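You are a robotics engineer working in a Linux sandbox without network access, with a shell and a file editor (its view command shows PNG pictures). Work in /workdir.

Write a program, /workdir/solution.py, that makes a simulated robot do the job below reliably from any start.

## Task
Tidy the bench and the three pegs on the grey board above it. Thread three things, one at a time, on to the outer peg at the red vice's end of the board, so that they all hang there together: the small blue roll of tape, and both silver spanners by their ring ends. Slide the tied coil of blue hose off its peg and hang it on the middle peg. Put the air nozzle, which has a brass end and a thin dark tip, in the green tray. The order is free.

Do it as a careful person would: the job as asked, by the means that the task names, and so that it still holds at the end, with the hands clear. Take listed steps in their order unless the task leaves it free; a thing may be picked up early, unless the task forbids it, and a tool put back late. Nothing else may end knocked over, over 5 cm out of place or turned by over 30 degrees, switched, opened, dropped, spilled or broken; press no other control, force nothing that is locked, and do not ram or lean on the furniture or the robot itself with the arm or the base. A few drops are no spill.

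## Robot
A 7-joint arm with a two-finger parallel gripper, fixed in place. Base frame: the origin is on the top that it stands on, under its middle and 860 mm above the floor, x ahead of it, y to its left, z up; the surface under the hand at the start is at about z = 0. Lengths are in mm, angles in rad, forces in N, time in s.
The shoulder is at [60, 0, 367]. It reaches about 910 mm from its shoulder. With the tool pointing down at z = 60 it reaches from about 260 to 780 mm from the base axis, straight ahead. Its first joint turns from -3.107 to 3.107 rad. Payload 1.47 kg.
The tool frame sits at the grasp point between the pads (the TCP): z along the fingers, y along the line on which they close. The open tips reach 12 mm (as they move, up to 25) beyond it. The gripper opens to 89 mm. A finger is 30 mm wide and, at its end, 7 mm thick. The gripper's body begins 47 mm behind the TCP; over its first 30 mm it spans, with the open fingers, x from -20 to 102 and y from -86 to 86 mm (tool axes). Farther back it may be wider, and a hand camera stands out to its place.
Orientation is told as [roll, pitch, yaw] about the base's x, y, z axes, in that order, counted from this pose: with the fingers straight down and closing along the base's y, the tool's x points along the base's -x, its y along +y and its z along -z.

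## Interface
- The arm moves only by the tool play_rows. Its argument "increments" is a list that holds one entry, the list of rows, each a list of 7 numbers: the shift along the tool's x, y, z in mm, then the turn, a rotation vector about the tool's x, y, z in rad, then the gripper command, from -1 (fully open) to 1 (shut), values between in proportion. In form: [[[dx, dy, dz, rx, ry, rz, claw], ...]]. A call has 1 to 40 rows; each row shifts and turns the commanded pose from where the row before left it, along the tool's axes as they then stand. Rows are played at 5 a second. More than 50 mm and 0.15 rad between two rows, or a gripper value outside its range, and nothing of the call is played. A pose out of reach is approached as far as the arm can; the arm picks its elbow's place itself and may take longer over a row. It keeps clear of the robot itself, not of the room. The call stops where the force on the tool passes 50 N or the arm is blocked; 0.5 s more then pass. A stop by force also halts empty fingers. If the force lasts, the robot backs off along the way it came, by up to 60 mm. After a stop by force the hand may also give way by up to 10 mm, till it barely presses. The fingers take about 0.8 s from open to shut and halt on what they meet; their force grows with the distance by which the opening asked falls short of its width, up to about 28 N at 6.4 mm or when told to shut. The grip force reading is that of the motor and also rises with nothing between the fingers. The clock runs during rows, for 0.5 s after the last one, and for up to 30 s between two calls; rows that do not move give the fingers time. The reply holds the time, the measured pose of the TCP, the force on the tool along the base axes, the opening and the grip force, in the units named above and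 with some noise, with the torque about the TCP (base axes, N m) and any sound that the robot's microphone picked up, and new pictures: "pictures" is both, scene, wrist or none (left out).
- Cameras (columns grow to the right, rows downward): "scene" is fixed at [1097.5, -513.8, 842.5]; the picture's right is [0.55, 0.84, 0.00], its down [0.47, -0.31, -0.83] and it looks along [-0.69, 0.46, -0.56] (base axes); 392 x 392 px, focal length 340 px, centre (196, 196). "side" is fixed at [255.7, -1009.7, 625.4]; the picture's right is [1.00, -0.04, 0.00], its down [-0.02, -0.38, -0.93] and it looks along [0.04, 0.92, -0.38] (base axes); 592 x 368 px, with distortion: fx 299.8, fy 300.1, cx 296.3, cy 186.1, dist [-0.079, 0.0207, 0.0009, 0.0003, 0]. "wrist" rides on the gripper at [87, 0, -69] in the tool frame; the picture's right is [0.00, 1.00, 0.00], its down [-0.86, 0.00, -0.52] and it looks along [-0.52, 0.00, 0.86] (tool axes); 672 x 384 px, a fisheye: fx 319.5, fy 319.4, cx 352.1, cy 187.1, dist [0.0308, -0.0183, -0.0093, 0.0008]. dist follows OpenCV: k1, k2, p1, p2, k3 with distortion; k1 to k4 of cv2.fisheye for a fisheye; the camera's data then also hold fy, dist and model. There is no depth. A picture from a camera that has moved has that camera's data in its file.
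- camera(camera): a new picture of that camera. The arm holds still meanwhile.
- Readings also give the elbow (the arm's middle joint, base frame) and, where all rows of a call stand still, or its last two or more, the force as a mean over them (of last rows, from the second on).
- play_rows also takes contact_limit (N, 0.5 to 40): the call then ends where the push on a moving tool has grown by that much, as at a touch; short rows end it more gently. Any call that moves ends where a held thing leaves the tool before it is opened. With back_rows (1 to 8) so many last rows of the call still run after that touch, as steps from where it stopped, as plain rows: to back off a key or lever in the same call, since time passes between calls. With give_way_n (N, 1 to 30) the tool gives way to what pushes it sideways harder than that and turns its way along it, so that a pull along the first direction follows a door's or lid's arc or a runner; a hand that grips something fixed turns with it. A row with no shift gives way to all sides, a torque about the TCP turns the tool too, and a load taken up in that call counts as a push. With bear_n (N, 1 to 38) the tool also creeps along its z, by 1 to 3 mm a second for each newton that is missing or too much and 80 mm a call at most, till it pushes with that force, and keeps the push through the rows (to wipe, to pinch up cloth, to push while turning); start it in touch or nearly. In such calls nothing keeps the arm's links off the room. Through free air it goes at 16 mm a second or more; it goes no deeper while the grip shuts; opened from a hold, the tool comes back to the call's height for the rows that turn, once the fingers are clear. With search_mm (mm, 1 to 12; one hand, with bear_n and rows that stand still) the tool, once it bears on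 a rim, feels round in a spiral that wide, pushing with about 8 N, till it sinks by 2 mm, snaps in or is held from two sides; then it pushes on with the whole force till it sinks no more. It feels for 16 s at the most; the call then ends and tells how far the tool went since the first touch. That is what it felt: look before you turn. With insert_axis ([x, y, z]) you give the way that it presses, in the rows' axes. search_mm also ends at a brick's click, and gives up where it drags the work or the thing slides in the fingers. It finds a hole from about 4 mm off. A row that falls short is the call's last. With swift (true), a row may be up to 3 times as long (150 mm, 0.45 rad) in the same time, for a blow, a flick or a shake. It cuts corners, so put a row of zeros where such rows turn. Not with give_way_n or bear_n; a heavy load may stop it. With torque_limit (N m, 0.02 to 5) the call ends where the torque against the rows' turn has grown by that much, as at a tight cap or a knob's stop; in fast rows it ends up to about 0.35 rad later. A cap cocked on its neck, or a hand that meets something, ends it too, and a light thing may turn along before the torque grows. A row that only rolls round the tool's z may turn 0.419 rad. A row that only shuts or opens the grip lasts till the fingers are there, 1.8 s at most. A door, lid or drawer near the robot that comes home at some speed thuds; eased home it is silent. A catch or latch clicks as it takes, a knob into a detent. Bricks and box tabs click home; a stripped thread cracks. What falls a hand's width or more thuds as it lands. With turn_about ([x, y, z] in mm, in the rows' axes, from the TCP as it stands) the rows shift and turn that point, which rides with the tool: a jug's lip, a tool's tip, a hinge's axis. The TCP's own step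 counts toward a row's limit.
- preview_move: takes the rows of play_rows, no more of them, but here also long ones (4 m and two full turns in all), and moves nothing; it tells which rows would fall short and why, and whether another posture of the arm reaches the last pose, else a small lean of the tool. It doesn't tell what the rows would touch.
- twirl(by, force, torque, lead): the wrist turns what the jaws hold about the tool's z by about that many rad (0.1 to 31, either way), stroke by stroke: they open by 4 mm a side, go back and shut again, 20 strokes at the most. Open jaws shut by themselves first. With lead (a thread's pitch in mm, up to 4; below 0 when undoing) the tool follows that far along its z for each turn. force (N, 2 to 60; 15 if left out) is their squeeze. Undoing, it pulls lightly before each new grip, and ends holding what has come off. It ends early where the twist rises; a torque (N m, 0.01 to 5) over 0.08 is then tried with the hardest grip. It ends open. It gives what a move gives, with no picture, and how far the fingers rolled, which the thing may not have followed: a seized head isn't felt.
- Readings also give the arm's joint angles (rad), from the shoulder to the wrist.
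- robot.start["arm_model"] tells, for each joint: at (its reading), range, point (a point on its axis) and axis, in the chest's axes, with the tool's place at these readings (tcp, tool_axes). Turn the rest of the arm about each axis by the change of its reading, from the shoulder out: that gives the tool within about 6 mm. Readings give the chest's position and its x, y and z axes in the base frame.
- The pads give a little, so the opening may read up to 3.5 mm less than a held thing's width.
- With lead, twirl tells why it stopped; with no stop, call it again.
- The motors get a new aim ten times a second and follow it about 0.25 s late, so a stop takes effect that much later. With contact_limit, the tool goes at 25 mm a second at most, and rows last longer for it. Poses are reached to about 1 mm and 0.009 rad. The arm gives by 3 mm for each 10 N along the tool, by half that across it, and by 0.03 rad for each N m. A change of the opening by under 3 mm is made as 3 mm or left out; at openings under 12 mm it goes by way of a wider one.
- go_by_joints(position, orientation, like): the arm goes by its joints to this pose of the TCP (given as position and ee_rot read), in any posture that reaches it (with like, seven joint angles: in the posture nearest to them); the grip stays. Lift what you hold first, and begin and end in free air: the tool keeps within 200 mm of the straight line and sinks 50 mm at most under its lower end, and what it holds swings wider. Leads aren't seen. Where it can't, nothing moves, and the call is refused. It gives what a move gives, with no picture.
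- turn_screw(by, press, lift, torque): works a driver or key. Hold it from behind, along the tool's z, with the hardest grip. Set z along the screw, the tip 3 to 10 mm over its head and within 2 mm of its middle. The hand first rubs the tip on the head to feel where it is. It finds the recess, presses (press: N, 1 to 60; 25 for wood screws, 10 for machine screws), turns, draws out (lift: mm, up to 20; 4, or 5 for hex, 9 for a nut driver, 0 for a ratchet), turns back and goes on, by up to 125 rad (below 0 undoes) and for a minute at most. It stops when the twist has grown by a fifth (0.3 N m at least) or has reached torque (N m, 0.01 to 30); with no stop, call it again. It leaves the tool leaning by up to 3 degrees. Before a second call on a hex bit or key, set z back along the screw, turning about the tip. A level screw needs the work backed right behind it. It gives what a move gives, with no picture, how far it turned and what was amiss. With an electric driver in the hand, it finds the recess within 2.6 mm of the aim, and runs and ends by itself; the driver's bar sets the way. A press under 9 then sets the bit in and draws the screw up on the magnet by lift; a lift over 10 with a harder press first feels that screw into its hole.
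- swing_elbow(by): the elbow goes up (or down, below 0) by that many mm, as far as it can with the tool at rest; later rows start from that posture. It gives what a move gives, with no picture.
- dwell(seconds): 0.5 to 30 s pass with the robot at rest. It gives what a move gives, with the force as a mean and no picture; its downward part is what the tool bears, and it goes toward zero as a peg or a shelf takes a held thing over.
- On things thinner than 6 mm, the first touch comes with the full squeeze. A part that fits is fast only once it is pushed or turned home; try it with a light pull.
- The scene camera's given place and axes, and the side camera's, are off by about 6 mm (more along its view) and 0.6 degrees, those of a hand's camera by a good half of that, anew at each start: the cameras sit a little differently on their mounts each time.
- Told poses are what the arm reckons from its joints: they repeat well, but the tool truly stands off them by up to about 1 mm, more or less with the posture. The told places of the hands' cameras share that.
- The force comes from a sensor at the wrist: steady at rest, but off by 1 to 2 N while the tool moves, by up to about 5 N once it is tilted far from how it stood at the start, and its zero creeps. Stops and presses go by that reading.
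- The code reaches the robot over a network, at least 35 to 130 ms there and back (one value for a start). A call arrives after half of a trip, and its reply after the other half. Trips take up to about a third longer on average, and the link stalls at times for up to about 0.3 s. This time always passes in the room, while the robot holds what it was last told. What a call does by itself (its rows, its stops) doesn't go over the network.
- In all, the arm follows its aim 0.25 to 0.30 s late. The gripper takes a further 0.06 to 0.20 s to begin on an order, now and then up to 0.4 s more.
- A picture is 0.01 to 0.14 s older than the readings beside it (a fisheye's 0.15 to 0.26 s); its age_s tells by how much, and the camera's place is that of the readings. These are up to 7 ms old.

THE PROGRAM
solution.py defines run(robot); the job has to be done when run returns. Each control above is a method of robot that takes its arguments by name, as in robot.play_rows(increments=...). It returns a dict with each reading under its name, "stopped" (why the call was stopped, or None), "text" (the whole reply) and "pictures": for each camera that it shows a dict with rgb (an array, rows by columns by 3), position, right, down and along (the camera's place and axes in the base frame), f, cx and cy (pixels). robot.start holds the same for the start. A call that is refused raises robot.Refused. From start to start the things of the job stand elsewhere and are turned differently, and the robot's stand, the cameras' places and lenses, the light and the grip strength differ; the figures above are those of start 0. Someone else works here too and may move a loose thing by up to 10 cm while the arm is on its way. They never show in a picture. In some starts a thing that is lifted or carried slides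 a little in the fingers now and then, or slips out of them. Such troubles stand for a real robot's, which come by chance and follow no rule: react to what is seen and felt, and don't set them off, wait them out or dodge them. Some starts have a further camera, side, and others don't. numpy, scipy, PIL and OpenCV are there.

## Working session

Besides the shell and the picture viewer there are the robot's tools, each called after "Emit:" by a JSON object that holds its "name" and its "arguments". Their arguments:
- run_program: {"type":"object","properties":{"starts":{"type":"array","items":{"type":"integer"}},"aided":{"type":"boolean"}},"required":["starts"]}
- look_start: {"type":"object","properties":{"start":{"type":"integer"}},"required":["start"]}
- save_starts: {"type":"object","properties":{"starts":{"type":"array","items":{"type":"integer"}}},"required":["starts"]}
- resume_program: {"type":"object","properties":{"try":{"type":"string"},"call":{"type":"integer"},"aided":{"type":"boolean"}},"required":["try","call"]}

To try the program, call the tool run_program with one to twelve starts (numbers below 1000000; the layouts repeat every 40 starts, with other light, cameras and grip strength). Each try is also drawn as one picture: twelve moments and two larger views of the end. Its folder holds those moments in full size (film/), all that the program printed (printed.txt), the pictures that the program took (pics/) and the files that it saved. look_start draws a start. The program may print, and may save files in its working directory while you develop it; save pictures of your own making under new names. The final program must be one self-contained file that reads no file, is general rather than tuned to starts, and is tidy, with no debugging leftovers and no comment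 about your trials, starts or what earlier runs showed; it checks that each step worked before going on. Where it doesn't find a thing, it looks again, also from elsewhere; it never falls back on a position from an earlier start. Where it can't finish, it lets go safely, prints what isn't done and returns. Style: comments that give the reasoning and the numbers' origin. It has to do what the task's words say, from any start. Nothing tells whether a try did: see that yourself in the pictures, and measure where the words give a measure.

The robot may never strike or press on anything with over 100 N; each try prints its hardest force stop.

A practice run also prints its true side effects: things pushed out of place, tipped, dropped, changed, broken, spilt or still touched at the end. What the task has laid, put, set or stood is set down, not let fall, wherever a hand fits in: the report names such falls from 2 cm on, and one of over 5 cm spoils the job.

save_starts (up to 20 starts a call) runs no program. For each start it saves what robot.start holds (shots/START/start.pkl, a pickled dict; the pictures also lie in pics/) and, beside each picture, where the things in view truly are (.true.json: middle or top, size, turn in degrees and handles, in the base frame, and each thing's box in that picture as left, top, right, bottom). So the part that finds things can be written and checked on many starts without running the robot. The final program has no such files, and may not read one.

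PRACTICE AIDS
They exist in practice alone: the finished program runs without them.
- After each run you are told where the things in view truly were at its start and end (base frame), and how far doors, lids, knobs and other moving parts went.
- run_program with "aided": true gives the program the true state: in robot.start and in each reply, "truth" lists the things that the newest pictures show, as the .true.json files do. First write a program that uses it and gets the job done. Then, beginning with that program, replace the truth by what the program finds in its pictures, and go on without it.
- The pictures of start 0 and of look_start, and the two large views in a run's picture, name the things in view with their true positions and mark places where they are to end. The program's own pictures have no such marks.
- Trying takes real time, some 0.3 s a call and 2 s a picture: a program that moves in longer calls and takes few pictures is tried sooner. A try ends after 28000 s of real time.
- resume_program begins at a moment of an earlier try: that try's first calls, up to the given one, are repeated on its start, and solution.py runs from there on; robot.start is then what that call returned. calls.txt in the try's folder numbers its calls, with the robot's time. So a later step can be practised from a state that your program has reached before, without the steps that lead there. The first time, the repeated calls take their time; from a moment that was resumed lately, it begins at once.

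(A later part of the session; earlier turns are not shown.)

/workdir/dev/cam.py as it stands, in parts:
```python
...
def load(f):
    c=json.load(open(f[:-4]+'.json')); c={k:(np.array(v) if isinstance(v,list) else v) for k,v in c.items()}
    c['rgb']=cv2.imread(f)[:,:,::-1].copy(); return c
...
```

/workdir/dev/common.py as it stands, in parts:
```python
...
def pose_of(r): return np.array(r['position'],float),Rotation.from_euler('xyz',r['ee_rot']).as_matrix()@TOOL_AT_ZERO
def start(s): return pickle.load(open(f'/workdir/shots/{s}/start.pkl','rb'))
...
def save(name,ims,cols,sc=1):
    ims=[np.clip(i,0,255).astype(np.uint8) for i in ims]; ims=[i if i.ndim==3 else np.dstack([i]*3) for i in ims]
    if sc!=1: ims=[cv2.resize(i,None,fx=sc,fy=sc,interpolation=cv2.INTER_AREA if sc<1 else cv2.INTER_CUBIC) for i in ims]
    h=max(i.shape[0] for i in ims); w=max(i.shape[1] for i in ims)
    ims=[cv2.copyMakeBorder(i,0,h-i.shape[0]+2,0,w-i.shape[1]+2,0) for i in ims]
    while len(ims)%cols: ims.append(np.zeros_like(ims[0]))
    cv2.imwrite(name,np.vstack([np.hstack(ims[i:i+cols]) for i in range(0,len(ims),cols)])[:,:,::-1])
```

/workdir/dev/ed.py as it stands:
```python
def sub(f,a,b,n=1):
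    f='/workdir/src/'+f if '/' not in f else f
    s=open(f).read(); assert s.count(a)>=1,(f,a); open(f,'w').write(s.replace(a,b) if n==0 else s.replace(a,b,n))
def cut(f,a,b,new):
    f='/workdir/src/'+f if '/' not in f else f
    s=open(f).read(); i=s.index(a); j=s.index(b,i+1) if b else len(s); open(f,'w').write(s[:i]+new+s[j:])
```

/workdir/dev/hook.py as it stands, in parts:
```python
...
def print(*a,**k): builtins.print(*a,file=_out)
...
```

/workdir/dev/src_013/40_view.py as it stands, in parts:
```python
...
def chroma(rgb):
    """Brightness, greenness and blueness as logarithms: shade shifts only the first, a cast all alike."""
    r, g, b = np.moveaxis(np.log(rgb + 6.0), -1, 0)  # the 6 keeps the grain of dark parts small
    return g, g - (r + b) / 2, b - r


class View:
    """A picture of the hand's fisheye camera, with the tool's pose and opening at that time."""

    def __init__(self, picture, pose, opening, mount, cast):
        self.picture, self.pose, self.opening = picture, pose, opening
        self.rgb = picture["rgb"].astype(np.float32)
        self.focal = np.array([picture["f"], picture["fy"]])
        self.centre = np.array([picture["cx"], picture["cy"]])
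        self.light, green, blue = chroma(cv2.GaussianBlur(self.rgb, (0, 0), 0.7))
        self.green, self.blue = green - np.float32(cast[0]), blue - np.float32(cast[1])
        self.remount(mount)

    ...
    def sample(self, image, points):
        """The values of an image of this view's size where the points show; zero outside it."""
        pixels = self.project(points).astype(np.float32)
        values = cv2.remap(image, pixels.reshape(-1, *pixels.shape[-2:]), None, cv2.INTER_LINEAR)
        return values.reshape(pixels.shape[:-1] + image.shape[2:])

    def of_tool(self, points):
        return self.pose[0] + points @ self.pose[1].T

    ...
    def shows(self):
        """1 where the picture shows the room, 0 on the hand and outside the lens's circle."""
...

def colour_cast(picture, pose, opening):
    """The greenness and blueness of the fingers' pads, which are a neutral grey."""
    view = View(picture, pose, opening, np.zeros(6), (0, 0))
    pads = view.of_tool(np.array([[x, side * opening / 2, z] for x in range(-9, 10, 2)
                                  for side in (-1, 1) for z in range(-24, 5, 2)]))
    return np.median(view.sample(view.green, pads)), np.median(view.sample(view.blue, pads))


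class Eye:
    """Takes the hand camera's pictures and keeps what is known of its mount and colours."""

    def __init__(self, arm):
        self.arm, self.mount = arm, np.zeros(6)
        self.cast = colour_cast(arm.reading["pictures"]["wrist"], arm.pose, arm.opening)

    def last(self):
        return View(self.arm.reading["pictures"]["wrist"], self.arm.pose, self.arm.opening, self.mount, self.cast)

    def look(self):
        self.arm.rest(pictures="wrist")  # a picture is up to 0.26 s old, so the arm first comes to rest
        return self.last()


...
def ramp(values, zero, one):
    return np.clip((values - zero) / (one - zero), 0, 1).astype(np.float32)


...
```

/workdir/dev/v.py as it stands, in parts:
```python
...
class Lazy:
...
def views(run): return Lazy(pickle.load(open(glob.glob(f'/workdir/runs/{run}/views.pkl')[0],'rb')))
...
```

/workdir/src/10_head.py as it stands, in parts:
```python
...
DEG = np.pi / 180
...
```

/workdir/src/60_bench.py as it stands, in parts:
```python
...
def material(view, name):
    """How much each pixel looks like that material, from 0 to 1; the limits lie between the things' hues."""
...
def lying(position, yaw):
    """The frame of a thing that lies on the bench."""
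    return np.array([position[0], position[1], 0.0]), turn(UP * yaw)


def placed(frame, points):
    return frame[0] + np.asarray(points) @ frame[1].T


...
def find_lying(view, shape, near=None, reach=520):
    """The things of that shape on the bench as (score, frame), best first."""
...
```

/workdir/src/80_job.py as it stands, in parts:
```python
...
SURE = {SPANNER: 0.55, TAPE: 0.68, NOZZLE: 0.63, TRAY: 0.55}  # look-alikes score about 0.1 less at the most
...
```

```bash
cd /workdir; cat dev/hook.py dev/rep.py dev/v.py dev/plan_test.py dev/common.py dev/ed.py dev/hull.py dev/t.py; ls runs | tail -30; ls shots
```

```text
# ---- DEV HOOKS
import pickle, sys, time, traceback
np.set_printoptions(suppress=True, precision=1, linewidth=200)
_views=[]; _stack=[]; _J=[None]
def _say(*a): print('%6.1f'%(_J[0].arm.reading.get('time',0) if _J[0] else 0),' '*len(_stack),*a,flush=True)
def _short(x):
    if isinstance(x,Shape): return x.name
    if isinstance(x,Way): return 'Way(%.1f cr%.1f end=%s z=%s x%.0f n=%d%s)'%(x.cost,x.crowded,x.path[-1][0],np.round(x.path[-1][1][:,2]*100),bearing(x.path[-1][1][:,0])/DEG,len(x.path),' RAKE' if getattr(x,'held',0) is None else ' unfit' if getattr(x,'fit',1)==False else '')
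    if isinstance(x,tuple) and len(x)==2 and isinstance(x[1],np.ndarray) and x[1].shape==(3,3): return '%s/%.0f'%(x[0],bearing(x[1][:,0])/DEG)
    if isinstance(x,(tuple,list)): return '['+' '.join(_short(y) for y in x[:3])+']'
    if callable(x) or isinstance(x,(View,dict)) or hasattr(x,'__next__'): return ''
    if isinstance(x,float): return '%.2f'%x
    return str(x)
def _wrap(cls,name,args=True,pre=False):
    f=getattr(cls,name) if cls else globals()[name]
    def g(*a,**k):
        s=name+'('+(' '.join(_short(x) for x in a[1 if cls else 0:]) if args else '')+')'
        if pre: _say('>',s)
        _stack.append(name); t=time.process_time()
        try: r=f(*a,**k)
        except Exception as e:
            _stack.pop(); _say('!',s,repr(e)); raise
        _stack.pop(); t=time.process_time()-t
        if not pre or r is not None: _say(s,'=',_short(r),'cpu%.0f'%t if t>3 else '')
        return r
    setattr(cls,name,g) if cls else globals().__setitem__(name,g)
_look=Eye.look
def look(self):
    v=_look(self); _views.append(dict(tag='/'.join(_stack),picture=v.picture,pose=v.pose,opening=v.opening,mount=self.mount,cast=self.cast,held=_J[0].held,truth=self.arm.reading.get('truth'),time=self.arm.reading['time'],board=_J[0].board and (_J[0].board.bends.copy(),_J[0].board.into))); return v
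Eye.look=look
_play=Arm.play
def play(self,rows,**o):
    r=_play(self,rows,**o)
    if r: _say('stop:',r[:70],'F',self.force,'at',self.pose[0])
    return r
Arm.play=play
_swing=Arm.swing
def swing(self,goal):
    a=self.joints
    try: return _swing(self,goal)
    finally:
        if np.abs(self.joints-goal).max()>0.25: _say('SWING from',a.round(2).tolist(),'to',goal.round(2).tolist(),'got',self.joints.round(2).tolist(),self.pose[0])
Arm.swing=swing
_init=Job.__init__
def init(self,robot): _J[0]=self; _init(self,robot)
Job.__init__=init
for n in 'find_board measure_peg move_coil survey take rake tidy_nozzle hang lay_aside recover thread choose_peg'.split():
    if hasattr(Job,n): _wrap(Job,n,pre=True)
for n in 'settle look_at_coil nozzle_in_tray'.split(): _wrap(Job,n)
for n in 'begin'.split(): _wrap(Job,n,False)
for n in 'fit_ring spanners_hanging tape_hanging'.split():
    if n in globals(): _wrap(None,n,False)
_fit=fit_pegs
def fit_pegs(*a):
    r=_fit(*a); _say('pegs',r[0].tolist() and np.round(r[0],1).tolist(),'%.1f'%(bearing(r[1])/DEG),'mount',r[2][:3],np.round(r[2][3:]/DEG,2).tolist(),[np.round(m,1).tolist() for m in r[3]]); return r
_cg=Job.check_grip
def check_grip(self):
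    h=self.held; r=_cg(self); _say('grip',self.shape.name,r,'w',self.arm.opening,'moved',self.held[0]-h[0],turn_between(h[1],self.held[1])/DEG); return r
Job.check_grip=check_grip
_sp=Job.spot
def spot(self,v,shape,frame):
    r=_sp(self,v,shape,frame); _say('spot',shape.name,_short(frame),'->',_short(r),'%.2f'%self.seen[shape][0][0] if r else ''); return r
Job.spot=spot
_lr=Job.look_round
def look_round(self,*a):
    _lr(self,*a); _say('round',a[0],{k.name:['%.2f '%s+_short(f) for s,f in v] for k,v in self.seen.items()})
Job.look_round=look_round
_sv=Job.survey
def survey(self,*a):
    _sv(self,*a); _say('seen',{k.name:['%.2f '%s+_short(f) for s,f in v] for k,v in self.seen.items()},'vice',self.bench.vice)
Job.survey=survey
import builtins,io
_out=io.StringIO()
def print(*a,**k): builtins.print(*a,file=_out)
_run=run
def run(robot):
    try: _run(robot)
    except Exception: print('CRASH',traceback.format_exc()[-900:])
    finally:
        pickle.dump(_views,open('views.pkl','wb')); _say('END views',len(_views),'cpu %.0f'%time.process_time())
        open('log.txt','w').write(_out.getvalue())
        L=_out.getvalue().splitlines()
        builtins.print('\n'.join(l[:170] for l in L if 'CRASH' in l or (' ! ' in l and not any(l[l.index('Fail') if 'Fail' in l else 0:]==m[m.index('Fail') if 'Fail' in m else 0:] and l[:6]==m[:6] for m in L[:L.index(l)])) or 'END' in l or 'ot done' in l)[-900:])
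import sys,glob,re
for f in sorted(glob.glob('/workdir/runs/%s_*/log.txt'%sys.argv[1])):
    L=open(f).read().splitlines(); out=[]; last=None
    for l in L:
        if ' ! ' in l:
            k=(l[:6],l[l.index('(',l.index('!')+2):].split(') ',1)[-1])
            if l[:6]!=last: out.append(re.sub(r'\s+',' ',l)[:110])
            last=l[:6]
        elif re.search(r'RAKE\) $|unfit\) $|> lay_aside|Not done|CRASH|grip spanner False|grip tape False|-> None',l): out.append(re.sub(r'\s+',' ',l)[:100])
    print(f.split('/')[-2],L[-1].split()[0],'swings',sum('SWING' in l for l in L)); [print('    ',o) for o in out[:int(sys.argv[2]) if len(sys.argv)>2 else 12]]
exec(open('/workdir/dev/common.py').read())
class Lazy:
    def __init__(s,D): s.D=D
    def __len__(s): return len(s.D)
    def __getitem__(s,i):
        if isinstance(i,slice): return Lazy(s.D[i])
        d=s.D[i]; v=View(d['picture'],d['pose'],d['opening'],d['mount'],d['cast']); v.d=d; v.tag=d['tag']; return v
    def at(s,t): return s[min(range(len(s.D)),key=lambda i:abs(s.D[i]['time']-t))]
def views(run): return Lazy(pickle.load(open(glob.glob(f'/workdir/runs/{run}/views.pkl')[0],'rb')))
def label(im,t):
    im=np.ascontiguousarray(np.clip(im,0,255).astype(np.uint8)); cv2.putText(im,t,(4,16),0,0.55,(255,255,0),1); return im
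if __name__=='__main__' and sys.argv[0].endswith('v.py'):
    V=views(sys.argv[1])
    if len(sys.argv)==2: print(' '.join('%d:%s@%.0f'%(i,v.tag.split('/')[-1],v.d['time']) for i,v in enumerate(V)))
    else: save('/workdir/dev/a.png',[label(V[int(i)].rgb*1.2,i+' '+V[int(i)].tag) for i in sys.argv[4:]],int(sys.argv[2]),float(sys.argv[3]))
exec(open('/workdir/dev/v.py').read())
class R:
    class Refused(Exception): pass
def job(run,s,upto=None):
    r=R(); r.start=start(s); J=Job(r); V=views(run)[:upto]
    for v in V:
        if 'survey' in v.tag or 'recover' in v.tag: J.bench.add(v)
    b=[v.d['board'] for v in V if v.d['board']][-1]; J.board=Board(*b); J.peg=2
    return J,V
def best(J,shape,frame,enough=3,verd={}):
    J.seen[shape]=[(1,frame)]
    room=J.room(low=True); clutter=J.clutter(frame)
    def sur(way):
        if way.fit:
            key=way.held[0].tobytes()+way.held[1].tobytes()
            if key not in verd: verd[key]=bool(J.ways_into_tray(J.seen[TRAY][0][1],way.held)[0]) if shape is NOZZLE else bool(J.ways_to_hang(shape,way.held,34))
            way.fit=verd[key]
            return 0 if way.fit else DETOUR
        return 0
    ways=[*ways_to_grip(shape,frame,J.board),*J.useful_rakes(shape,frame,clutter)]
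    W=J.choose(ways,room,clutter,sur,enough=enough)
    for w in W:
        c,r=w.spheres(); n=len(hand_spheres(0)); f=np.flatnonzero(r[:n]<8); w.fg=clutter(c[:,f],r[f]).min()
    return W
def desc(w):
    z=w.path[-1][1][:,2]
    return '%s c%.1f cr%.1f fg%.0f lean%.0f n%d'%('RAKE' if w.held is None else 'fit' if w.fit else 'unfit',w.cost,w.crowded,w.fg,np.degrees(np.arccos(min(1,-z[2]))),len(w.path))
def chain(J,shape,frame):
    out=[]
    for _ in range(4):
        W=best(J,shape,frame)
        if not W: out.append('NONE'); break
        w=W[0]; out.append(desc(w))
        if w.held is not None: break
        d=unit(w.path[-1][0]-w.path[-2][0]); a=bearing(d)+np.pi/2; y=bearing(frame[1][:,0]); y+=(a-y+np.pi/2)%np.pi-np.pi/2
        frame=lying(frame[0]+75*d,y); out[-1]+=' ->%s'%frame[0][:2].round()
    return out
if __name__=='__main__' and sys.argv[0].endswith('plan_test.py'):
    J,V=job('013_start28',28,21)
    for p,y in (((175,158),-99),((176,170),-111),((138,192),-118),((191,149),108),((181,77),95),((160,50),90),((150,0),45),((120,-140),0),((60,-150),10)):
        t=time.time(); print(p,y,chain(J,SPANNER,lying(p,y*DEG)),round(time.time()-t))
    J,V=job('013_start11',11,37)
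    for p,y in (((535,-572),-86),((590,-420),90),((600,-420),0),((600,-420),180),((580,-300),45),((560,-480),-60)):
        t=time.time(); print(p,y,chain(J,SPANNER,lying(p,y*DEG)),round(time.time()-t))
import glob,pickle,json,sys,os,time
for f in sorted(glob.glob('/workdir/src/*.py')): exec(compile(open(f).read(),f,'exec'))
np.set_printoptions(suppress=True,precision=2,linewidth=170)
def pose_of(r): return np.array(r['position'],float),Rotation.from_euler('xyz',r['ee_rot']).as_matrix()@TOOL_AT_ZERO
def start(s): return pickle.load(open(f'/workdir/shots/{s}/start.pkl','rb'))
def truth(s):
    T={}
    for f in glob.glob(f'/workdir/shots/{s%40}/pics/*.true.json'):
        for t in json.load(open(f))['things']: T[(t['name'],tuple(t.get('centre',t.get('top'))))]=t
    out={}
    for k,t in sorted(T.items()): out.setdefault(k[0],[]).append(t)
    return out
def dataset():
    for f in sorted(glob.glob('/workdir/runs/00[56]*/data.pkl')):
        s=int(f.split('start')[1].split('/')[0]); tr,d=pickle.load(open(f,'rb'))
        cast=colour_cast(*d[0][1:4])
        yield s,[(tag,View(p,pose,op,np.zeros(6),cast)) for tag,p,pose,op,q in d]
def save(name,ims,cols,sc=1):
    ims=[np.clip(i,0,255).astype(np.uint8) for i in ims]; ims=[i if i.ndim==3 else np.dstack([i]*3) for i in ims]
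    if sc!=1: ims=[cv2.resize(i,None,fx=sc,fy=sc,interpolation=cv2.INTER_AREA if sc<1 else cv2.INTER_CUBIC) for i in ims]
    h=max(i.shape[0] for i in ims); w=max(i.shape[1] for i in ims)
    ims=[cv2.copyMakeBorder(i,0,h-i.shape[0]+2,0,w-i.shape[1]+2,0) for i in ims]
    while len(ims)%cols: ims.append(np.zeros_like(ims[0]))
    cv2.imwrite(name,np.vstack([np.hstack(ims[i:i+cols]) for i in range(0,len(ims),cols)])[:,:,::-1])
def sub(f,a,b,n=1):
    f='/workdir/src/'+f if '/' not in f else f
    s=open(f).read(); assert s.count(a)>=1,(f,a); open(f,'w').write(s.replace(a,b) if n==0 else s.replace(a,b,n))
def cut(f,a,b,new):
    f='/workdir/src/'+f if '/' not in f else f
    s=open(f).read(); i=s.index(a); j=s.index(b,i+1) if b else len(s); open(f,'w').write(s[:i]+new+s[j:])
exec(open('/workdir/dev/plan_test.py').read())
def hullmap(B,centre,half=260,sc=2):
    g=B.clutter([]); st=np.arange(-half,half,2.0); P=np.stack(np.meshgrid(st,-st),-1)+centre
    H=np.zeros(P.shape[:2])
    for z in np.arange(3,260,15): H[g(np.dstack([P,np.full(H.shape,z)]),0)<0]=z+8
    im=cv2.applyColorMap(np.clip(H,0,255).astype(np.uint8),cv2.COLORMAP_JET)[:,:,::-1].copy(); im[H==0]=255
    im=cv2.resize(im,None,fx=sc,fy=sc,interpolation=cv2.INTER_NEAREST)
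    return im,lambda p:(int((p[0]-centre[0]+half)/2*sc),int((centre[1]-p[1]+half)/2*sc))
if sys.argv[0].endswith('hull.py'):
    V=views('014_start74'); ims=[]
    for upto in (29,36):
        B=Bench()
        for v in V[23:upto]:
            if v is not V[31]: B.add(v)
        im,px=hullmap(B,np.array([480,100]))
        cv2.line(im,px((531-26,98-42)),px((531+26,98+42)),(0,0,0),3); cv2.circle(im,px((417,78)),5,(255,0,255),-1); ims.append(im)
    ims+=[label(cv2.resize(V[i].rgb[:,90:600]*1.2,None,fx=1.02,fy=1.02),str(i)) for i in (33,34,35,36)]
    save('/workdir/dev/a.png',ims,3,0.9)
exec(open('/workdir/dev/plan_test.py').read().split("if __name__")[0]); exec(open('/workdir/dev/hull.py').read().split('\n',1)[1].split("if sys.argv")[0])
r=R(); r.start=start(34); J=Job(r); V=views('014_start74')
for v in V[23:]:
    if v.d['held'] is None and v.position[2]>300 and v.position[2]-v.pose[0][2]>0 and -v.pose[1][2,2]>0.5: J.bench.add(v)
J.board=Board(*V[-1].d['board']); J.peg=2; J.seen[TRAY]=[(1,lying((260,-372),87*DEG))]
print(chain(J,NOZZLE,lying((531,98),-121*DEG)))
J.seen[NOZZLE]=[]
g=J.clutter(); rng=np.random.default_rng(int(sys.argv[1])); im,px=hullmap(J.bench,np.array([400,0]),520,2)
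shape={'n':NOZZLE,'s':SPANNER,'t':TAPE}[sys.argv[2]]; n=0; bad=0
top=J.bench.top()
while n<int(sys.argv[3]):
    p=rng.uniform([100,-450],[820,450]); f=lying(p,rng.uniform(0,6.28)); S=shape.spheres(); P=placed(f,S[:,:3])
    if not J.bench.on_top(P).all() or g(P,S[:,3]).min()<0 or clear_of_stand(P,S[:,3]).min()<0 or np.linalg.norm(p-[60,0])>780: continue
    if g(P+[0,0,60],S[:,3]).min()>50 and np.linalg.norm(p)>280 and (p-J.board.bends[1][:2])@J.board.into[:2]<-60 and rng.random()>0.15: continue
    n+=1; t=time.time(); c=chain(J,shape,f); J.seen[shape]=[]
    ok=all(x!='NONE' and float(x.split('cr')[1].split()[0])<4.5 and float(x.split('fg')[1].split()[0])>-4 for x in c) and not c[-1].startswith('RAKE')
    if not ok: bad+=1; print(p.round(),round(bearing(f[1][:,0])/DEG),c,round(time.time()-t))
    a,b=placed(f,[[-shape.radius*.8,0,0],[shape.radius*.8,0,0]]); cv2.line(im,px(a),px(b),(0,160,0) if ok else (255,0,255),2); cv2.circle(im,px(b),4,(0,0,0),1)
print('bad',bad,'of',n); cv2.imwrite('/workdir/dev/map_%s.png'%sys.argv[2],im[:,:,::-1])
009_start34
010_start34
011_start34
012_start34
013_start11
013_start17
013_start20
013_start28
013_start34
013_start39
014_start47
014_start51
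014_start53
014_start56
014_start57
014_start68
014_start74
014_start79
015_start40
015_start41
015_start42
015_start43
015_start44
015_start45
015_start50
015_start63
015_start64
015_start66
015_start69
015_start73
0
1
10
11
12
13
14
15
16
17
18
19
2
20
21
22
23
24
25
26
27
28
29
3
30
31
32
33
34
35
36
37
38
39
4
5
6
7
8
9
```

```bash
cd /workdir; python3 dev/rep.py 015 8; python3 dev/v.py 015_start45 | cut -c1-1500
```

```text
015_start40 691.5 swings 0
      205.1 begin() = Way(6.0 cr0.0 end=[669.7 27.7 27.3] z=[-21. 45. -87.] x115 n=4 RAKE) 
      300.4 ! take(nozzle ) Failed('stopped in row 17: the held thing left the tool; the commanded pose is now the 
015_start41 590.0 swings 0
      459.1 ! take(tape ) Failed('the fingers came down on something beside the tape')
015_start42 820.4 swings 0
      189.3 ! take(nozzle ) Failed('stopped in row 7: the held thing left the tool; the commanded pose is now the m
      239.0 ! take(nozzle ) Failed('stopped in row 9: the held thing left the tool; the commanded pose is now the m
      388.2 grip spanner False w 13.3 moved [0. 0. 0.] [0. 0. 0.]
      388.2 ! thread(52.50) Failed("the spanner's ring is not to be seen in the hand")
      389.9 > lay_aside()
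      399.0 ! lay_aside() Failed('stopped in row 3: the held thing left the tool; the commanded pose is now the mea
      476.0 ! take(spanner ) Failed('stopped in row 4: the held thing left the tool; the commanded pose is now the 
015_start43 540.0 swings 3
015_start44 608.6 swings 0
      278.4 ! take(spanner ) Failed('the fingers stand 0 mm apart, so they have not got the spanner')
015_start45 5015.4 swings 11
      284.9 spot spanner [545.3 54. 0. ]/23 -> None 
      502.4 spot spanner [546.3 52.7 0. ]/23 -> None 
      533.8 spot spanner [549.3 56.3 0. ]/23 -> None 
      563.4 spot spanner [549.4 56.3 0. ]/23 -> None 
      591.0 spot spanner [550.1 56. 0. ]/23 -> None 
      672.2 spot spanner [544.9 53.3 0. ]/23 -> None 
      704.2 spot spanner [549.8 56.3 0. ]/23 -> None 
      734.5 spot spanner [549.5 55.9 0. ]/23 -> None 
015_start50 861.5 swings 2
      188.0 ! take(nozzle ) Failed("stopped in row 17: the force on the tool changed by as much as was asked; the c
      227.6 ! take(nozzle ) Failed('the fingers came down on something beside the nozzle')
      255.3 ! take(nozzle ) Failed("stopped in row 17: the force on the tool changed by as much as was asked; the c
      292.9 ! take(nozzle ) Failed("stopped in row 24: the force on the tool changed by as much as was asked; the c
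      320.4 ! take(nozzle ) Failed("stopped in row 17: the force on the tool changed by as much as was asked; the c
      356.3 ! take(nozzle ) Failed("stopped in row 22: the force on the tool changed by as much as was asked; the c
      683.8 ! take(nozzle ) Failed("stopped in row 21: the force on the tool changed by as much as was asked; the c
      719.5 ! take(nozzle ) Failed("stopped in row 18: the force on the tool changed by as much as was asked; the c
015_start63 1117.4 swings 1
      382.5 ! begin() Failed('the held thing left the tool; the commanded pose is now the measured one')
      689.8 ! take(spanner ) Missing('no spanner is to be seen on the bench')
     1117.4 ! take(spanner ) Missing('no spanner is to be seen on the bench')
     Not done: both spanners on the peg (no spanner is to be seen on the bench)
015_start64 788.8 swings 12
      225.8 ! take(nozzle ) Failed('the fingers stand 0 mm apart, so they have not got the nozzle')
      270.3 ! take(nozzle ) Failed('the fingers came down on something beside the nozzle')
      313.8 spot nozzle [ 772.9 -108.5 0. ]/-153 -> None 
      369.1 ! take(nozzle ) Failed('stopped in row 4: the held thing left the tool; the commanded pose is now the m
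015_start66 641.7 swings 9
      46.2 ! find_board() Failed('the coil is not to be seen')
015_start69 695.6 swings 0
      321.5 ! take(spanner ) Failed('stopped in row 15: the held thing left the tool; the commanded pose is now the
      476.3 ! thread(39.50) Failed('the spanner has slipped out of the fingers')
      560.3 ! take(tape ) Failed('stopped in row 14: the held thing left the tool; the commanded pose is now the me
015_start73 677.3 swings 6
      374.5 ! take(spanner ) Failed('the fingers stand 0 mm apart, so they have not got the spanner')
      530.2 ! take(tape ) Failed('stopped in row 5: the held thing left the tool; the commanded pose is now the mea
0:find_board@1 1:find_board@15 2:find_board@20 3:find_board@25 4:measure_peg@32 5:measure_peg@36 6:measure_peg@39 7:measure_peg@47 8:measure_peg@55 9:look_at_coil@60 10:look_at_coil@64 11:move_coil@88 12:look_at_coil@104 13:look_at_coil@110 14:survey@119 15:survey@128 16:survey@134 17:survey@142 18:survey@150 19:survey@159 20:take@179 21:take@187 22:take@195 23:take@206 24:take@218 25:take@232 26:tidy_nozzle@245 27:tidy_nozzle@254 28:tidy_nozzle@255 29:nozzle_in_tray@276 30:take@285 31:take@332 32:take@357 33:take@379 34:take@401 35:take@407 36:take@419 37:take@433 38:thread@455 39:hang@489 40:take@502 41:take@506 42:take@519 43:take@534 44:take@537 45:take@550 46:take@563 47:take@568 48:take@578 49:take@591 50:take@596 51:take@606 52:take@618 53:survey@626 54:survey@634 55:survey@641 56:survey@647 57:survey@655 58:survey@662 59:take@672 60:take@676 61:take@689 62:take@704 63:take@708 64:take@722 65:take@734 66:take@741 67:take@752 68:take@764 69:survey@772 70:survey@780 71:survey@787 72:survey@793 73:survey@801 74:survey@810 75:take@821 76:take@825 77:take@837 78:take@844 79:survey@854
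```

```bash
cd /workdir; cat > dev/t2.py <<'E'
exec(open('/workdir/dev/v.py').read())
for s in range(40):
    r=start(s); p=r['pictures']['wrist']; c=colour_cast(p,pose_of(r),r['width']); print(s,np.round(c,2),'mean',p['rgb'].reshape(-1,3).mean(0).round(),'max',np.percentile(p['rgb'].reshape(-1,3),99.9,axis=0))
for f in sorted(glob.glob('/workdir/runs/01[45]_*/views.pkl')):
    d=pickle.load(open(f,'rb'))[0]; p=d['picture'];print(f.split('/')[-2],np.round(d['cast'],2),p['rgb'].reshape(-1,3).mean(0).round(),np.percentile(p['rgb'].reshape(-1,3),99.9,axis=0))
E
python3 dev/t2.py
```

```text
0 [ 0.01 -0.02] mean [88. 95. 92.] max [235. 237. 240.]
1 [0.01 0.02] mean [89. 96. 95.] max [234. 238. 242.]
2 [ 0.   -0.07] mean [88. 91. 86.] max [229. 227. 225.]
3 [ 0.01 -0.02] mean [81. 88. 87.] max [222. 225. 227.]
4 [-0.    0.06] mean [ 90.  99. 101.] max [228. 230. 233.]
5 [ 0.03 -0.  ] mean [81. 90. 85.] max [255. 255. 255.]
6 [ 0.01 -0.01] mean [88. 95. 92.] max [238. 238. 236.]
7 [ 0.04 -0.03] mean [ 95. 105. 100.] max [248. 255. 248.]
8 [ 0. -0.] mean [ 96. 103. 102.] max [255. 255. 255.]
9 [0.01 0.04] mean [81. 89. 86.] max [214. 219. 222.]
10 [0.   0.01] mean [90. 98. 96.] max [255. 255. 255.]
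11 [-0.   -0.02] mean [100. 103.  99.] max [254. 248. 245.]
12 [-0.02 -0.31] mean [112. 102.  89.] max [255. 254. 232.]
13 [0.01 0.03] mean [ 94. 103. 104.] max [254. 255. 255.]
14 [-0.   -0.11] mean [ 99. 100.  93.] max [255. 255. 255.]
15 [0.03 0.03] mean [ 94. 107. 103.] max [255. 255. 255.]
16 [-0.   -0.02] mean [86. 90. 88.] max [251. 249. 246.]
17 [ 0.02 -0.02] mean [105. 111. 105.] max [255. 255. 255.]
18 [-0.01  0.03] mean [86. 92. 94.] max [243. 244. 253.]
19 [0.02 0.02] mean [74. 84. 81.] max [198.95 204.   202.95]
20 [ 0.02 -0.03] mean [ 99. 106. 103.] max [250. 248. 243.]
21 [-0.    0.01] mean [75. 81. 78.] max [216. 218. 219.]
22 [-0.01 -0.02] mean [114. 119. 116.] max [255. 255. 255.]
23 [ 0.01 -0.01] mean [103. 109. 104.] max [252. 249. 245.]
24 [0.01 0.  ] mean [ 92. 100.  99.] max [234. 238. 241.]
25 [0.   0.02] mean [ 98. 105. 103.] max [255. 255. 255.]
26 [ 0.01 -0.05] mean [100. 105. 100.] max [255. 255. 254.]
27 [0.02 0.04] mean [101. 111. 106.] max [255. 255. 255.]
28 [ 0.02 -0.06] mean [91. 97. 92.] max [240. 240. 235.]
29 [-0.01 -0.05] mean [ 98. 102.  96.] max [255. 255. 255.]
30 [0.   0.02] mean [ 93. 101. 102.] max [255. 255. 255.]
31 [ 0.02 -0.05] mean [103. 112. 105.] max [255. 255. 255.]
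32 [-0.01  0.03] mean [110. 118. 118.] max [255. 255. 255.]
33 [ 0.01 -0.01] mean [85. 92. 87.] max [248. 250. 247.]
34 [ 0.01 -0.02] mean [94. 99. 97.] max [231.95 231.   232.95]
35 [-0.   -0.11] mean [100. 101.  93.] max [255. 254. 244.]
36 [0.01 0.  ] mean [87. 94. 93.] max [241. 248. 255.]
37 [0.01 0.03] mean [87. 95. 94.] max [252. 255. 255.]
38 [-0.01 -0.03] mean [ 98. 104. 101.] max [255. 255. 255.]
39 [ 0.   -0.04] mean [93. 96. 92.] max [243. 236. 231.]
014_start47 [ 0.01 -0.09] [96. 99. 94.] [255. 249. 242.]
014_start51 [ 0.02 -0.  ] [ 95. 101.  98.] [241. 240. 240.]
014_start53 [-0.   -0.03] [75. 79. 77.] [212. 206. 207.]
014_start56 [0.   0.02] [ 97. 105. 103.] [255. 255. 255.]
014_start57 [0.01 0.02] [ 97. 103. 101.] [246. 250. 254.]
014_start68 [-0.   -0.01] [109. 114. 110.] [255. 255. 255.]
014_start74 [ 0.01 -0.07] [94. 99. 95.] [255. 255. 255.]
014_start79 [ 0.01 -0.06] [95. 99. 94.] [255. 255. 255.]
015_start40 [ 0.02 -0.02] [73. 79. 76.] [224. 230. 229.]
015_start41 [ 0.01 -0.01] [91. 97. 92.] [255. 255. 253.]
015_start42 [-0.01 -0.1 ] [90. 89. 84.] [255. 255. 251.]
015_start43 [ 0.   -0.05] [86. 90. 87.] [233. 230. 229.]
015_start44 [0.   0.03] [ 99. 107. 107.] [244.   244.   242.95]
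015_start45 [0.21 1.17] [ 42.  98. 138.] [136. 255. 255.]
015_start50 [ 0.02 -0.01] [ 98. 106. 101.] [255. 255. 255.]
015_start63 [ 0.01 -0.03] [90. 95. 91.] [222. 220. 218.]
015_start64 [ 0.   -0.04] [103. 108. 105.] [255. 255. 255.]
015_start66 [ 0.01 -0.01] [125. 131. 126.] [255. 255. 255.]
015_start69 [0.01 0.1 ] [84. 97. 97.] [252. 255. 255.]
015_start73 [0.01 0.02] [77. 84. 82.] [220. 222. 222.]
```

```bash
cd /workdir; cat > dev/t2.py <<'E'
exec(open('/workdir/dev/v.py').read())
V=views('015_start45')
for i in (0,1,5,9,14,15,20,30,31,40,41,42,60):
    v=V[i]; print(i,v.tag,np.round(colour_cast(v.picture,v.pose,v.opening),2),v.opening,v.rgb.reshape(-1,3).mean(0).round())
v=V[40]; f=lying((546.3,52.7),23*DEG)
pts=placed(f,[[x,0,6] for x in range(-60,61,15)]); print(v.sample(v.rgb,pts)); print(v.sample(v.green,pts),v.sample(v.blue,pts))
pts=placed(f,[[x,25,0] for x in range(-60,61,30)]); print(v.sample(v.rgb,pts)); print(v.sample(v.green,pts),v.sample(v.blue,pts))
def wb(v):
    g,b=v.d['cast']; # g = G-(R+B)/2, b = B-R
    k=np.exp([g+b/2,0,g-b/2]); return (v.rgb+6)*k-6
save('dev/a.png',[V[40].rgb,wb(V[40]),material(V[40],'grey')*255,material(V[40],'green')*255,wb(V[15]),wb(V[9])],2,0.8)
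E
python3 dev/t2.py
```

```text
0 find_board [0.21 1.19] 88.8 [ 42.  98. 138.]
1 find_board [0.29 1.18] 8.9 [ 42.  95. 137.]
5 find_board/measure_peg [0.33 1.17] 8.9 [ 52. 113. 165.]
9 move_coil/look_at_coil [0.19 1.07] 8.9 [ 39.  91. 138.]
14 survey [0.25 1.24] 88.3 [ 39.  96. 131.]
15 survey [0.26 1.25] 88.3 [ 45. 106. 147.]
20 tidy_nozzle/take [0.26 1.22] 88.3 [ 40.  96. 132.]
30 hang/take [0.26 1.23] 88.8 [ 36.  93. 125.]
31 hang/take [0.23 1.2 ] 88.8 [ 36.  91. 125.]
40 hang/take [0.26 1.2 ] 88.8 [ 37.  95. 127.]
41 hang/take [0.28 1.21] 88.8 [ 37.  95. 127.]
42 hang/take [0.29 1.24] 88.8 [ 35.  90. 122.]
60 hang/take [0.28 1.22] 88.8 [ 37.  95. 127.]
[[148.94 255.   255.  ]
 [ 94.91 201.73 238.83]
 [147.2  253.89 255.  ]
 [145.29 253.78 255.  ]
 [ 90.52 198.66 233.23]
 [102.65 213.24 242.72]
 [149.   255.   255.  ]
 [145.77 254.91 255.  ]
 [147.93 254.78 255.  ]]
[0.06 0.06 0.05 0.06 0.07 0.07 0.06 0.06 0.06] [-0.65 -0.36 -0.64 -0.63 -0.36 -0.41 -0.64 -0.63 -0.64]
[[ 51.21 132.78 175.39]
 [ 50.   126.44 166.57]
 [ 47.   125.04 163.78]
 [ 45.56 120.53 157.  ]
 [ 44.28 119.06 152.49]]
[0.11 0.1  0.12 0.11 0.12] [-0.03 -0.03 -0.02 -0.03 -0.03]
```

View /workdir/dev/a.png

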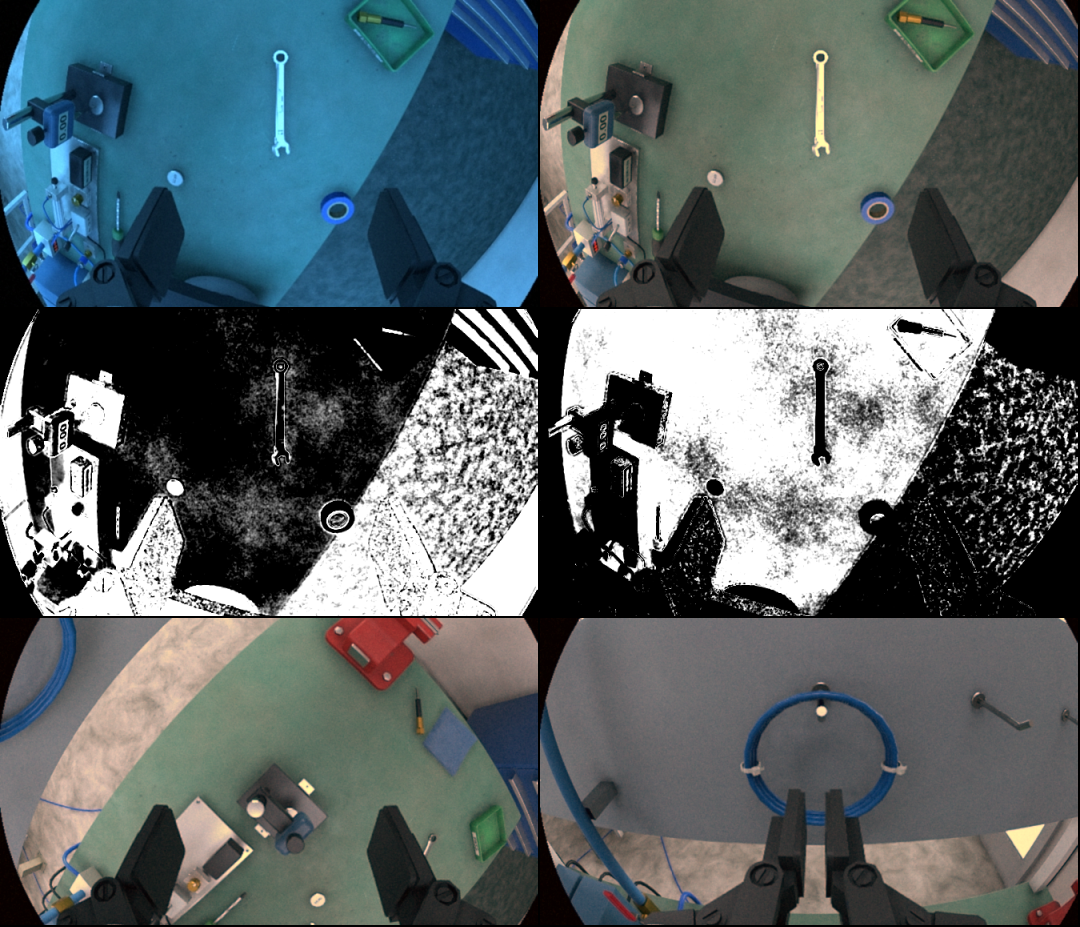

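```bash
cd /workdir; cat > dev/t2.py <<'E'
exec(open('/workdir/dev/v.py').read())
def padrgb(v):
    pads = v.of_tool(np.array([[x, side * v.opening / 2, z] for x in range(-9, 10, 2) for side in (-1, 1) for z in range(-24, 5, 2)]))
    return np.median(v.sample(cv2.GaussianBlur(v.rgb,(0,0),1.5),pads),0)
for f in sorted(glob.glob('/workdir/runs/01[45]_*/views.pkl')):
    V=views(f.split('/')[-2]); p0=padrgb(V[0])
    T=[v for v in V if v.tag.endswith('take') and v.opening>80][:4]
    ps=np.mean([padrgb(v) for v in T],0)
    b=np.mean([np.median(v.rgb[(material(v,'green')*v.shows())>0.5],0) for v in T],0)
    c=[v for v in V if v.tag.endswith('look_at_coil')][0]; bd=np.median(c.rgb[20:100,250:450].reshape(-1,3),0)
    print(f.split('/')[-2][4:],'pad0',p0.round(1),'pad',ps.round(1),'bench',b.round(0),'board',bd.round(0),'hue',np.round(np.array(chroma(b)[1:])-V[0].d['cast'],3),np.round(np.array(chroma(b)[1:])-chroma(ps)[1:],3),np.round(np.array(chroma(b)[1:])-chroma(bd)[1:],3))
E
python3 dev/t2.py
```

```text
start47 pad0 [35.4 34.2 32. ] pad [28.  28.  25.4] bench [82. 98. 84.] board [ 97. 100. 104.] hue [0.16 0.11] [0.13 0.1 ] [ 0.17 -0.04]
start51 pad0 [38.1 39.  38.7] pad [30.5 31.7 29.5] bench [75. 93. 80.] board [89. 95. 99.] hue [0.15 0.06] [0.12 0.09] [ 0.16 -0.04]
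start53 pad0 [29.2 28.1 27.3] pad [24.5 25.  23.8] bench [70. 86. 76.] board [89. 93. 98.] hue [0.16 0.11] [0.13 0.1 ] [ 0.16 -0.02]
start56 pad0 [43.7 44.4 44.8] pad [28.9 31.4 30.7] bench [ 88. 113. 101.] board [107. 117. 125.] hue [0.16 0.11] [0.12 0.08] [ 0.16 -0.02]
start57 pad0 [40.7 42.2 42. ] pad [29.1 30.8 29.5] bench [75. 95. 82.] board [101. 109. 113.] hue [0.17 0.06] [0.14 0.08] [ 0.16 -0.02]
start68 pad0 [68.8 68.6 69.5] pad [33.4 34.5 32.9] bench [ 96. 120. 104.] board [101. 108. 112.] hue [0.17 0.09] [0.14 0.09] [ 0.16 -0.02]
start74 pad0 [35.1 34.7 33.1] pad [26.2 27.4 25.5] bench [ 80. 100.  86.] board [113. 120. 123.] hue [0.17 0.14] [0.13 0.09] [ 0.16 -0.01]
start79 pad0 [35.8 39.1 37.5] pad [29.  30.  27.6] bench [ 88. 109.  94.] board [110. 116. 119.] hue [0.17 0.11] [0.12 0.09] [ 0.16 -0.02]
start40 pad0 [26.3 27.2 26.3] pad [19.3 21.  19.5] bench [69. 87. 75.] board [ 89.  97. 100.] hue [0.16 0.1 ] [0.12 0.07] [ 0.15 -0.03]
start41 pad0 [45.9 45.8 44.3] pad [33.3 34.2 32.4] bench [ 79. 100.  87.] board [108. 116. 120.] hue [0.17 0.1 ] [0.14 0.11] [ 0.16 -0.02]
start42 pad0 [35.2 32.4 30.5] pad [29.5 28.9 26.2] bench [79. 93. 78.] board [101. 102. 104.] hue [0.17 0.09] [0.12 0.09] [ 0.16 -0.03]
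start43 pad0 [31.9 30.  28.6] pad [26.9 27.1 26. ] bench [72. 88. 76.] board [92. 96. 99.] hue [0.16 0.1 ] [0.14 0.08] [ 0.16 -0.02]
start44 pad0 [40.1 40.9 41.5] pad [35.3 36.2 35.7] bench [ 86. 108.  97.] board [ 87.  94. 100.] hue [0.16 0.08] [0.14 0.1 ] [ 0.15 -0.02]
start45 pad0 [11.9 34.3 53.7] pad [10.7 34.6 51.7] bench [ 38. 106. 137.] board [ 43. 101. 156.] hue [0.14 0.  ] [ 0.08 -0.06] [ 0.17 -0.02]
start50 pad0 [52.  53.2 52.1] pad [25.6 27.7 25.3] bench [ 84. 106.  91.] board [106. 114. 118.] hue [0.16 0.08] [0.11 0.09] [ 0.16 -0.02]
start63 pad0 [30.6 30.5 29.2] pad [32.7 33.5 31.3] bench [ 92. 113.  98.] board [105. 112. 116.] hue [0.16 0.09] [0.13 0.09] [ 0.15 -0.04]
start64 pad0 [41.6 40.9 40.2] pad [27.7 28.7 26.8] bench [80. 98. 86.] board [ 94.  99. 103.] hue [0.16 0.1 ] [0.12 0.09] [ 0.16 -0.02]
start66 pad0 [53.2 53.6 52.7] pad [42.4 43.6 41. ] bench [102. 125. 108.] board [118. 125. 127.] hue [0.15 0.06] [0.13 0.08] [ 0.15 -0.02]
start69 pad0 [34.1 38.7 40.2] pad [28.8 31.6 31.5] bench [ 76. 103.  94.] board [ 83.  95. 104.] hue [0.17 0.1 ] [0.14 0.12] [ 0.16 -0.02]
start73 pad0 [30.6 37.6 38.3] pad [27.9 29.  28.4] bench [73. 94. 83.] board [78. 86. 92.] hue [0.16 0.1 ] [0.15 0.11] [ 0.16 -0.04]
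```

```bash
cd /workdir; rm -rf dev/src_015; cp -r src dev/src_015; cat > dev/t2.py <<'E'
exec(open('/workdir/dev/ed.py').read())
sub('40_view.py','''class View:
    """A picture''','''def balanced(rgb, gains):
    """Takes out a colour cast, which scales sRGB values plus 14; a clipped channel is as bright as any other."""
    true = np.maximum((rgb + 14) * np.float32(gains) - 14, 0)
    return true + ramp(rgb, 215, 245) * (true.max(-1, keepdims=True) - true)


class View:
    """A picture''')
sub('40_view.py','opening, mount, cast):','opening, mount, gains):')
sub('40_view.py','''        self.light, green, blue = chroma(cv2.GaussianBlur(self.rgb, (0, 0), 0.7))
        self.green, self.blue = green - np.float32(cast[0]), blue - np.float32(cast[1])
''','''        self.light, self.green, self.blue = chroma(cv2.GaussianBlur(balanced(self.rgb, gains), (0, 0), 0.7))
''')
cut('40_view.py','def colour_cast(','class Eye','''def white_balance(picture, pose, opening):
    """The gains that make the fingers' pads the neutral grey that they are."""
    view = View(picture, pose, opening, np.zeros(6), np.ones(3))
    pads = view.of_tool(np.array([[x, side * opening / 2, z] for x in range(-9, 10, 2)
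                                  for side in (-1, 1) for z in range(-24, 5, 2)]))
    colours = view.sample(cv2.GaussianBlur(view.rgb, (0, 0), 0.7), pads) + 14
    return np.median(colours[:, 1:2] / colours, 0)


''')
sub('40_view.py','self.cast = colour_cast(','self.gains = white_balance(')
sub('40_view.py','self.mount, self.cast)','self.mount, self.gains)')
sub('40_view.py','shade shifts only the first, a cast all alike.','shade shifts only the first.')
sub('/workdir/dev/hook.py','cast=self.cast','gains=self.gains')
sub('/workdir/dev/v.py',"d['mount'],d['cast'])","d['mount'],d['gains'])")
sub('/workdir/dev/v.py',"def views(run): return Lazy(pickle.load(open(glob.glob(f'/workdir/runs/{run}/views.pkl')[0],'rb')))","""def views(run):
    D=pickle.load(open(glob.glob(f'/workdir/runs/{run}/views.pkl')[0],'rb'))
    if 'gains' not in D[0]:
        g=white_balance(D[0]['picture'],D[0]['pose'],D[0]['opening'])
        for d in D: d['gains']=g
    return Lazy(D)""")
E
python3 dev/t2.py; cat > dev/t2.py <<'E'
exec(open('/workdir/dev/v.py').read())
for f in sorted(glob.glob('/workdir/runs/01[45]_*/views.pkl')):
    V=views(f.split('/')[-2])
    T=[v for v in V[:45] if v.tag.endswith('take') and v.opening>80][:4]
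    b=np.mean([[np.median(x[(material(v,'green')*v.shows())>0.5]) for x in (v.green,v.blue)] for v in T],0)
    print(f.split('/')[-2][4:],V[0].d['gains'],b.round(3))
V=views('015_start45')
for i in (20,21,23,24,26,29,30,31,33,34,40,41,42):
    v=V[i]; print(i,{s.name:['%.2f'%f[0] for f in find_lying(v,s)] for s in SURE})
E
python3 dev/t2.py
```

```text
start47 [0.97 1.   1.04] [0.15 0.1 ]
start51 [1.02 1.   1.02] [0.15 0.06]
start53 [0.99 1.   1.01] [0.16 0.09]
start56 [1.01 1.   0.99] [0.17 0.12]
start57 [1.02 1.   1.  ] [0.16 0.06]
start68 [0.99 1.   1.  ] [0.17 0.1 ]
start74 [0.98 1.   1.04] [0.16 0.14]
start79 [0.98 1.   1.03] [0.17 0.11]
start40 [1.01 1.   1.03] [0.16 0.12]
start41 [1.   1.   1.01] [0.17 0.1 ]
start42 [0.95 1.   1.03] [0.17 0.09]
start43 [0.98 1.   1.02] [0.16 0.09]
start44 [1.02 1.   0.99] [0.16 0.07]
start45 [1.89 1.   0.72] [0.16 0.11]
start50 [1.02 1.   1.02] [0.17 0.09]
start63 [0.99 1.   1.02] [0.16 0.08]
start64 [0.98 1.   1.02] [0.16 0.11]
start66 [1.01 1.   1.01] [0.16 0.06]
start69 [1.05 1.   0.97] [0.16 0.1 ]
start73 [1.02 1.   1.  ] [0.16 0.1 ]
20 {'spanner': ['0.84'], 'tape': ['0.32', '0.32', '0.32', '0.31'], 'nozzle': ['0.90', '0.38', '0.37', '0.34'], 'tray': ['0.78', '0.41', '0.41', '0.41']}
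21 {'spanner': ['0.59'], 'tape': ['0.39', '0.37', '0.37', '0.36'], 'nozzle': ['0.83', '0.41', '0.40', '0.38'], 'tray': ['0.76', '0.41', '0.41', '0.41']}
23 {'spanner': [], 'tape': ['0.38', '0.37', '0.37', '0.34'], 'nozzle': ['0.88', '0.38', '0.37', '0.33'], 'tray': ['0.49', '0.47', '0.41', '0.41']}
24 {'spanner': [], 'tape': [], 'nozzle': ['0.95', '0.43', '0.32'], 'tray': ['0.41', '0.41', '0.41', '0.41']}
26 {'spanner': [], 'tape': ['0.86', '0.40', '0.40', '0.39'], 'nozzle': ['0.32'], 'tray': ['0.41', '0.40', '0.40', '0.40']}
29 {'spanner': ['0.93'], 'tape': ['0.84', '0.34', '0.31'], 'nozzle': ['0.84'], 'tray': ['0.71', '0.71', '0.41', '0.40']}
30 {'spanner': ['0.88', '0.71', '0.32'], 'tape': ['0.86', '0.49', '0.43', '0.38'], 'nozzle': ['0.78', '0.39', '0.39', '0.36'], 'tray': ['0.69', '0.49', '0.41', '0.41']}
31 {'spanner': ['0.91', '0.86'], 'tape': ['0.81', '0.42', '0.37', '0.35'], 'nozzle': ['0.35', '0.33', '0.32', '0.30'], 'tray': ['0.59', '0.46', '0.42', '0.42']}
33 {'spanner': ['0.91', '0.37', '0.35', '0.32'], 'tape': ['0.89', '0.39', '0.38'], 'nozzle': ['0.41', '0.38', '0.35', '0.33'], 'tray': ['0.46', '0.45', '0.42', '0.41']}
34 {'spanner': ['0.90', '0.83', '0.44', '0.39'], 'tape': ['0.89', '0.49', '0.43', '0.40'], 'nozzle': ['0.43', '0.41', '0.37', '0.34'], 'tray': ['0.46', '0.41', '0.41', '0.41']}
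40 {'spanner': ['0.88'], 'tape': ['0.85', '0.48', '0.40', '0.40'], 'nozzle': ['0.75', '0.41'], 'tray': ['0.73', '0.53', '0.41', '0.41']}
41 {'spanner': ['0.88', '0.37'], 'tape': ['0.81', '0.55', '0.39'], 'nozzle': ['0.37', '0.36', '0.35', '0.34'], 'tray': ['0.63', '0.42', '0.42', '0.40']}
42 {'spanner': ['0.87', '0.40', '0.32'], 'tape': ['0.79', '0.54', '0.40', '0.36'], 'nozzle': ['0.61', '0.42', '0.35', '0.33'], 'tray': ['0.53', '0.43', '0.41', '0.40']}
```

Emit:
{"name": "save_starts", "arguments": {"starts": [100,101,102,103,104,105,106,107,108,109,110,111,112,113,114,115,116,117,118,119]}}

```text
shots/100: start.pkl, pics/000_scene.true.json, pics/000_wrist.true.json, pics/000_side.true.json
shots/101: start.pkl, pics/000_scene.true.json, pics/000_wrist.true.json, pics/000_side.true.json
shots/102: start.pkl, pics/000_scene.true.json, pics/000_wrist.true.json, pics/000_side.true.json
shots/103: start.pkl, pics/000_scene.true.json, pics/000_wrist.true.json, pics/000_side.true.json
shots/104: start.pkl, pics/000_scene.true.json, pics/000_wrist.true.json, pics/000_side.true.json
shots/105: start.pkl, pics/000_scene.true.json, pics/000_wrist.true.json, pics/000_side.true.json
shots/106: start.pkl, pics/000_scene.true.json, pics/000_wrist.true.json, pics/000_side.true.json
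shots/107: start.pkl, pics/000_scene.true.json, pics/000_wrist.true.json, pics/000_side.true.json
shots/108: start.pkl, pics/000_scene.true.json, pics/000_wrist.true.json, pics/000_side.true.json
shots/109: start.pkl, pics/000_scene.true.json, pics/000_wrist.true.json, pics/000_side.true.json
shots/110: start.pkl, pics/000_scene.true.json, pics/000_wrist.true.json, pics/000_side.true.json
shots/111: start.pkl, pics/000_scene.true.json, pics/000_wrist.true.json, pics/000_side.true.json
shots/112: start.pkl, pics/000_scene.true.json, pics/000_wrist.true.json, pics/000_side.true.json
shots/113: start.pkl, pics/000_scene.true.json, pics/000_wrist.true.json, pics/000_side.true.json
shots/114: start.pkl, pics/000_scene.true.json, pics/000_wrist.true.json, pics/000_side.true.json
shots/115: start.pkl, pics/000_scene.true.json, pics/000_wrist.true.json, pics/000_side.true.json
shots/116: start.pkl, pics/000_scene.true.json, pics/000_wrist.true.json, pics/000_side.true.json
shots/117: start.pkl, pics/000_scene.true.json, pics/000_wrist.true.json, pics/000_side.true.json
shots/118: start.pkl, pics/000_scene.true.json, pics/000_wrist.true.json, pics/000_side.true.json
shots/119: start.pkl, pics/000_scene.true.json, pics/000_wrist.true.json, pics/000_side.true.json
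```

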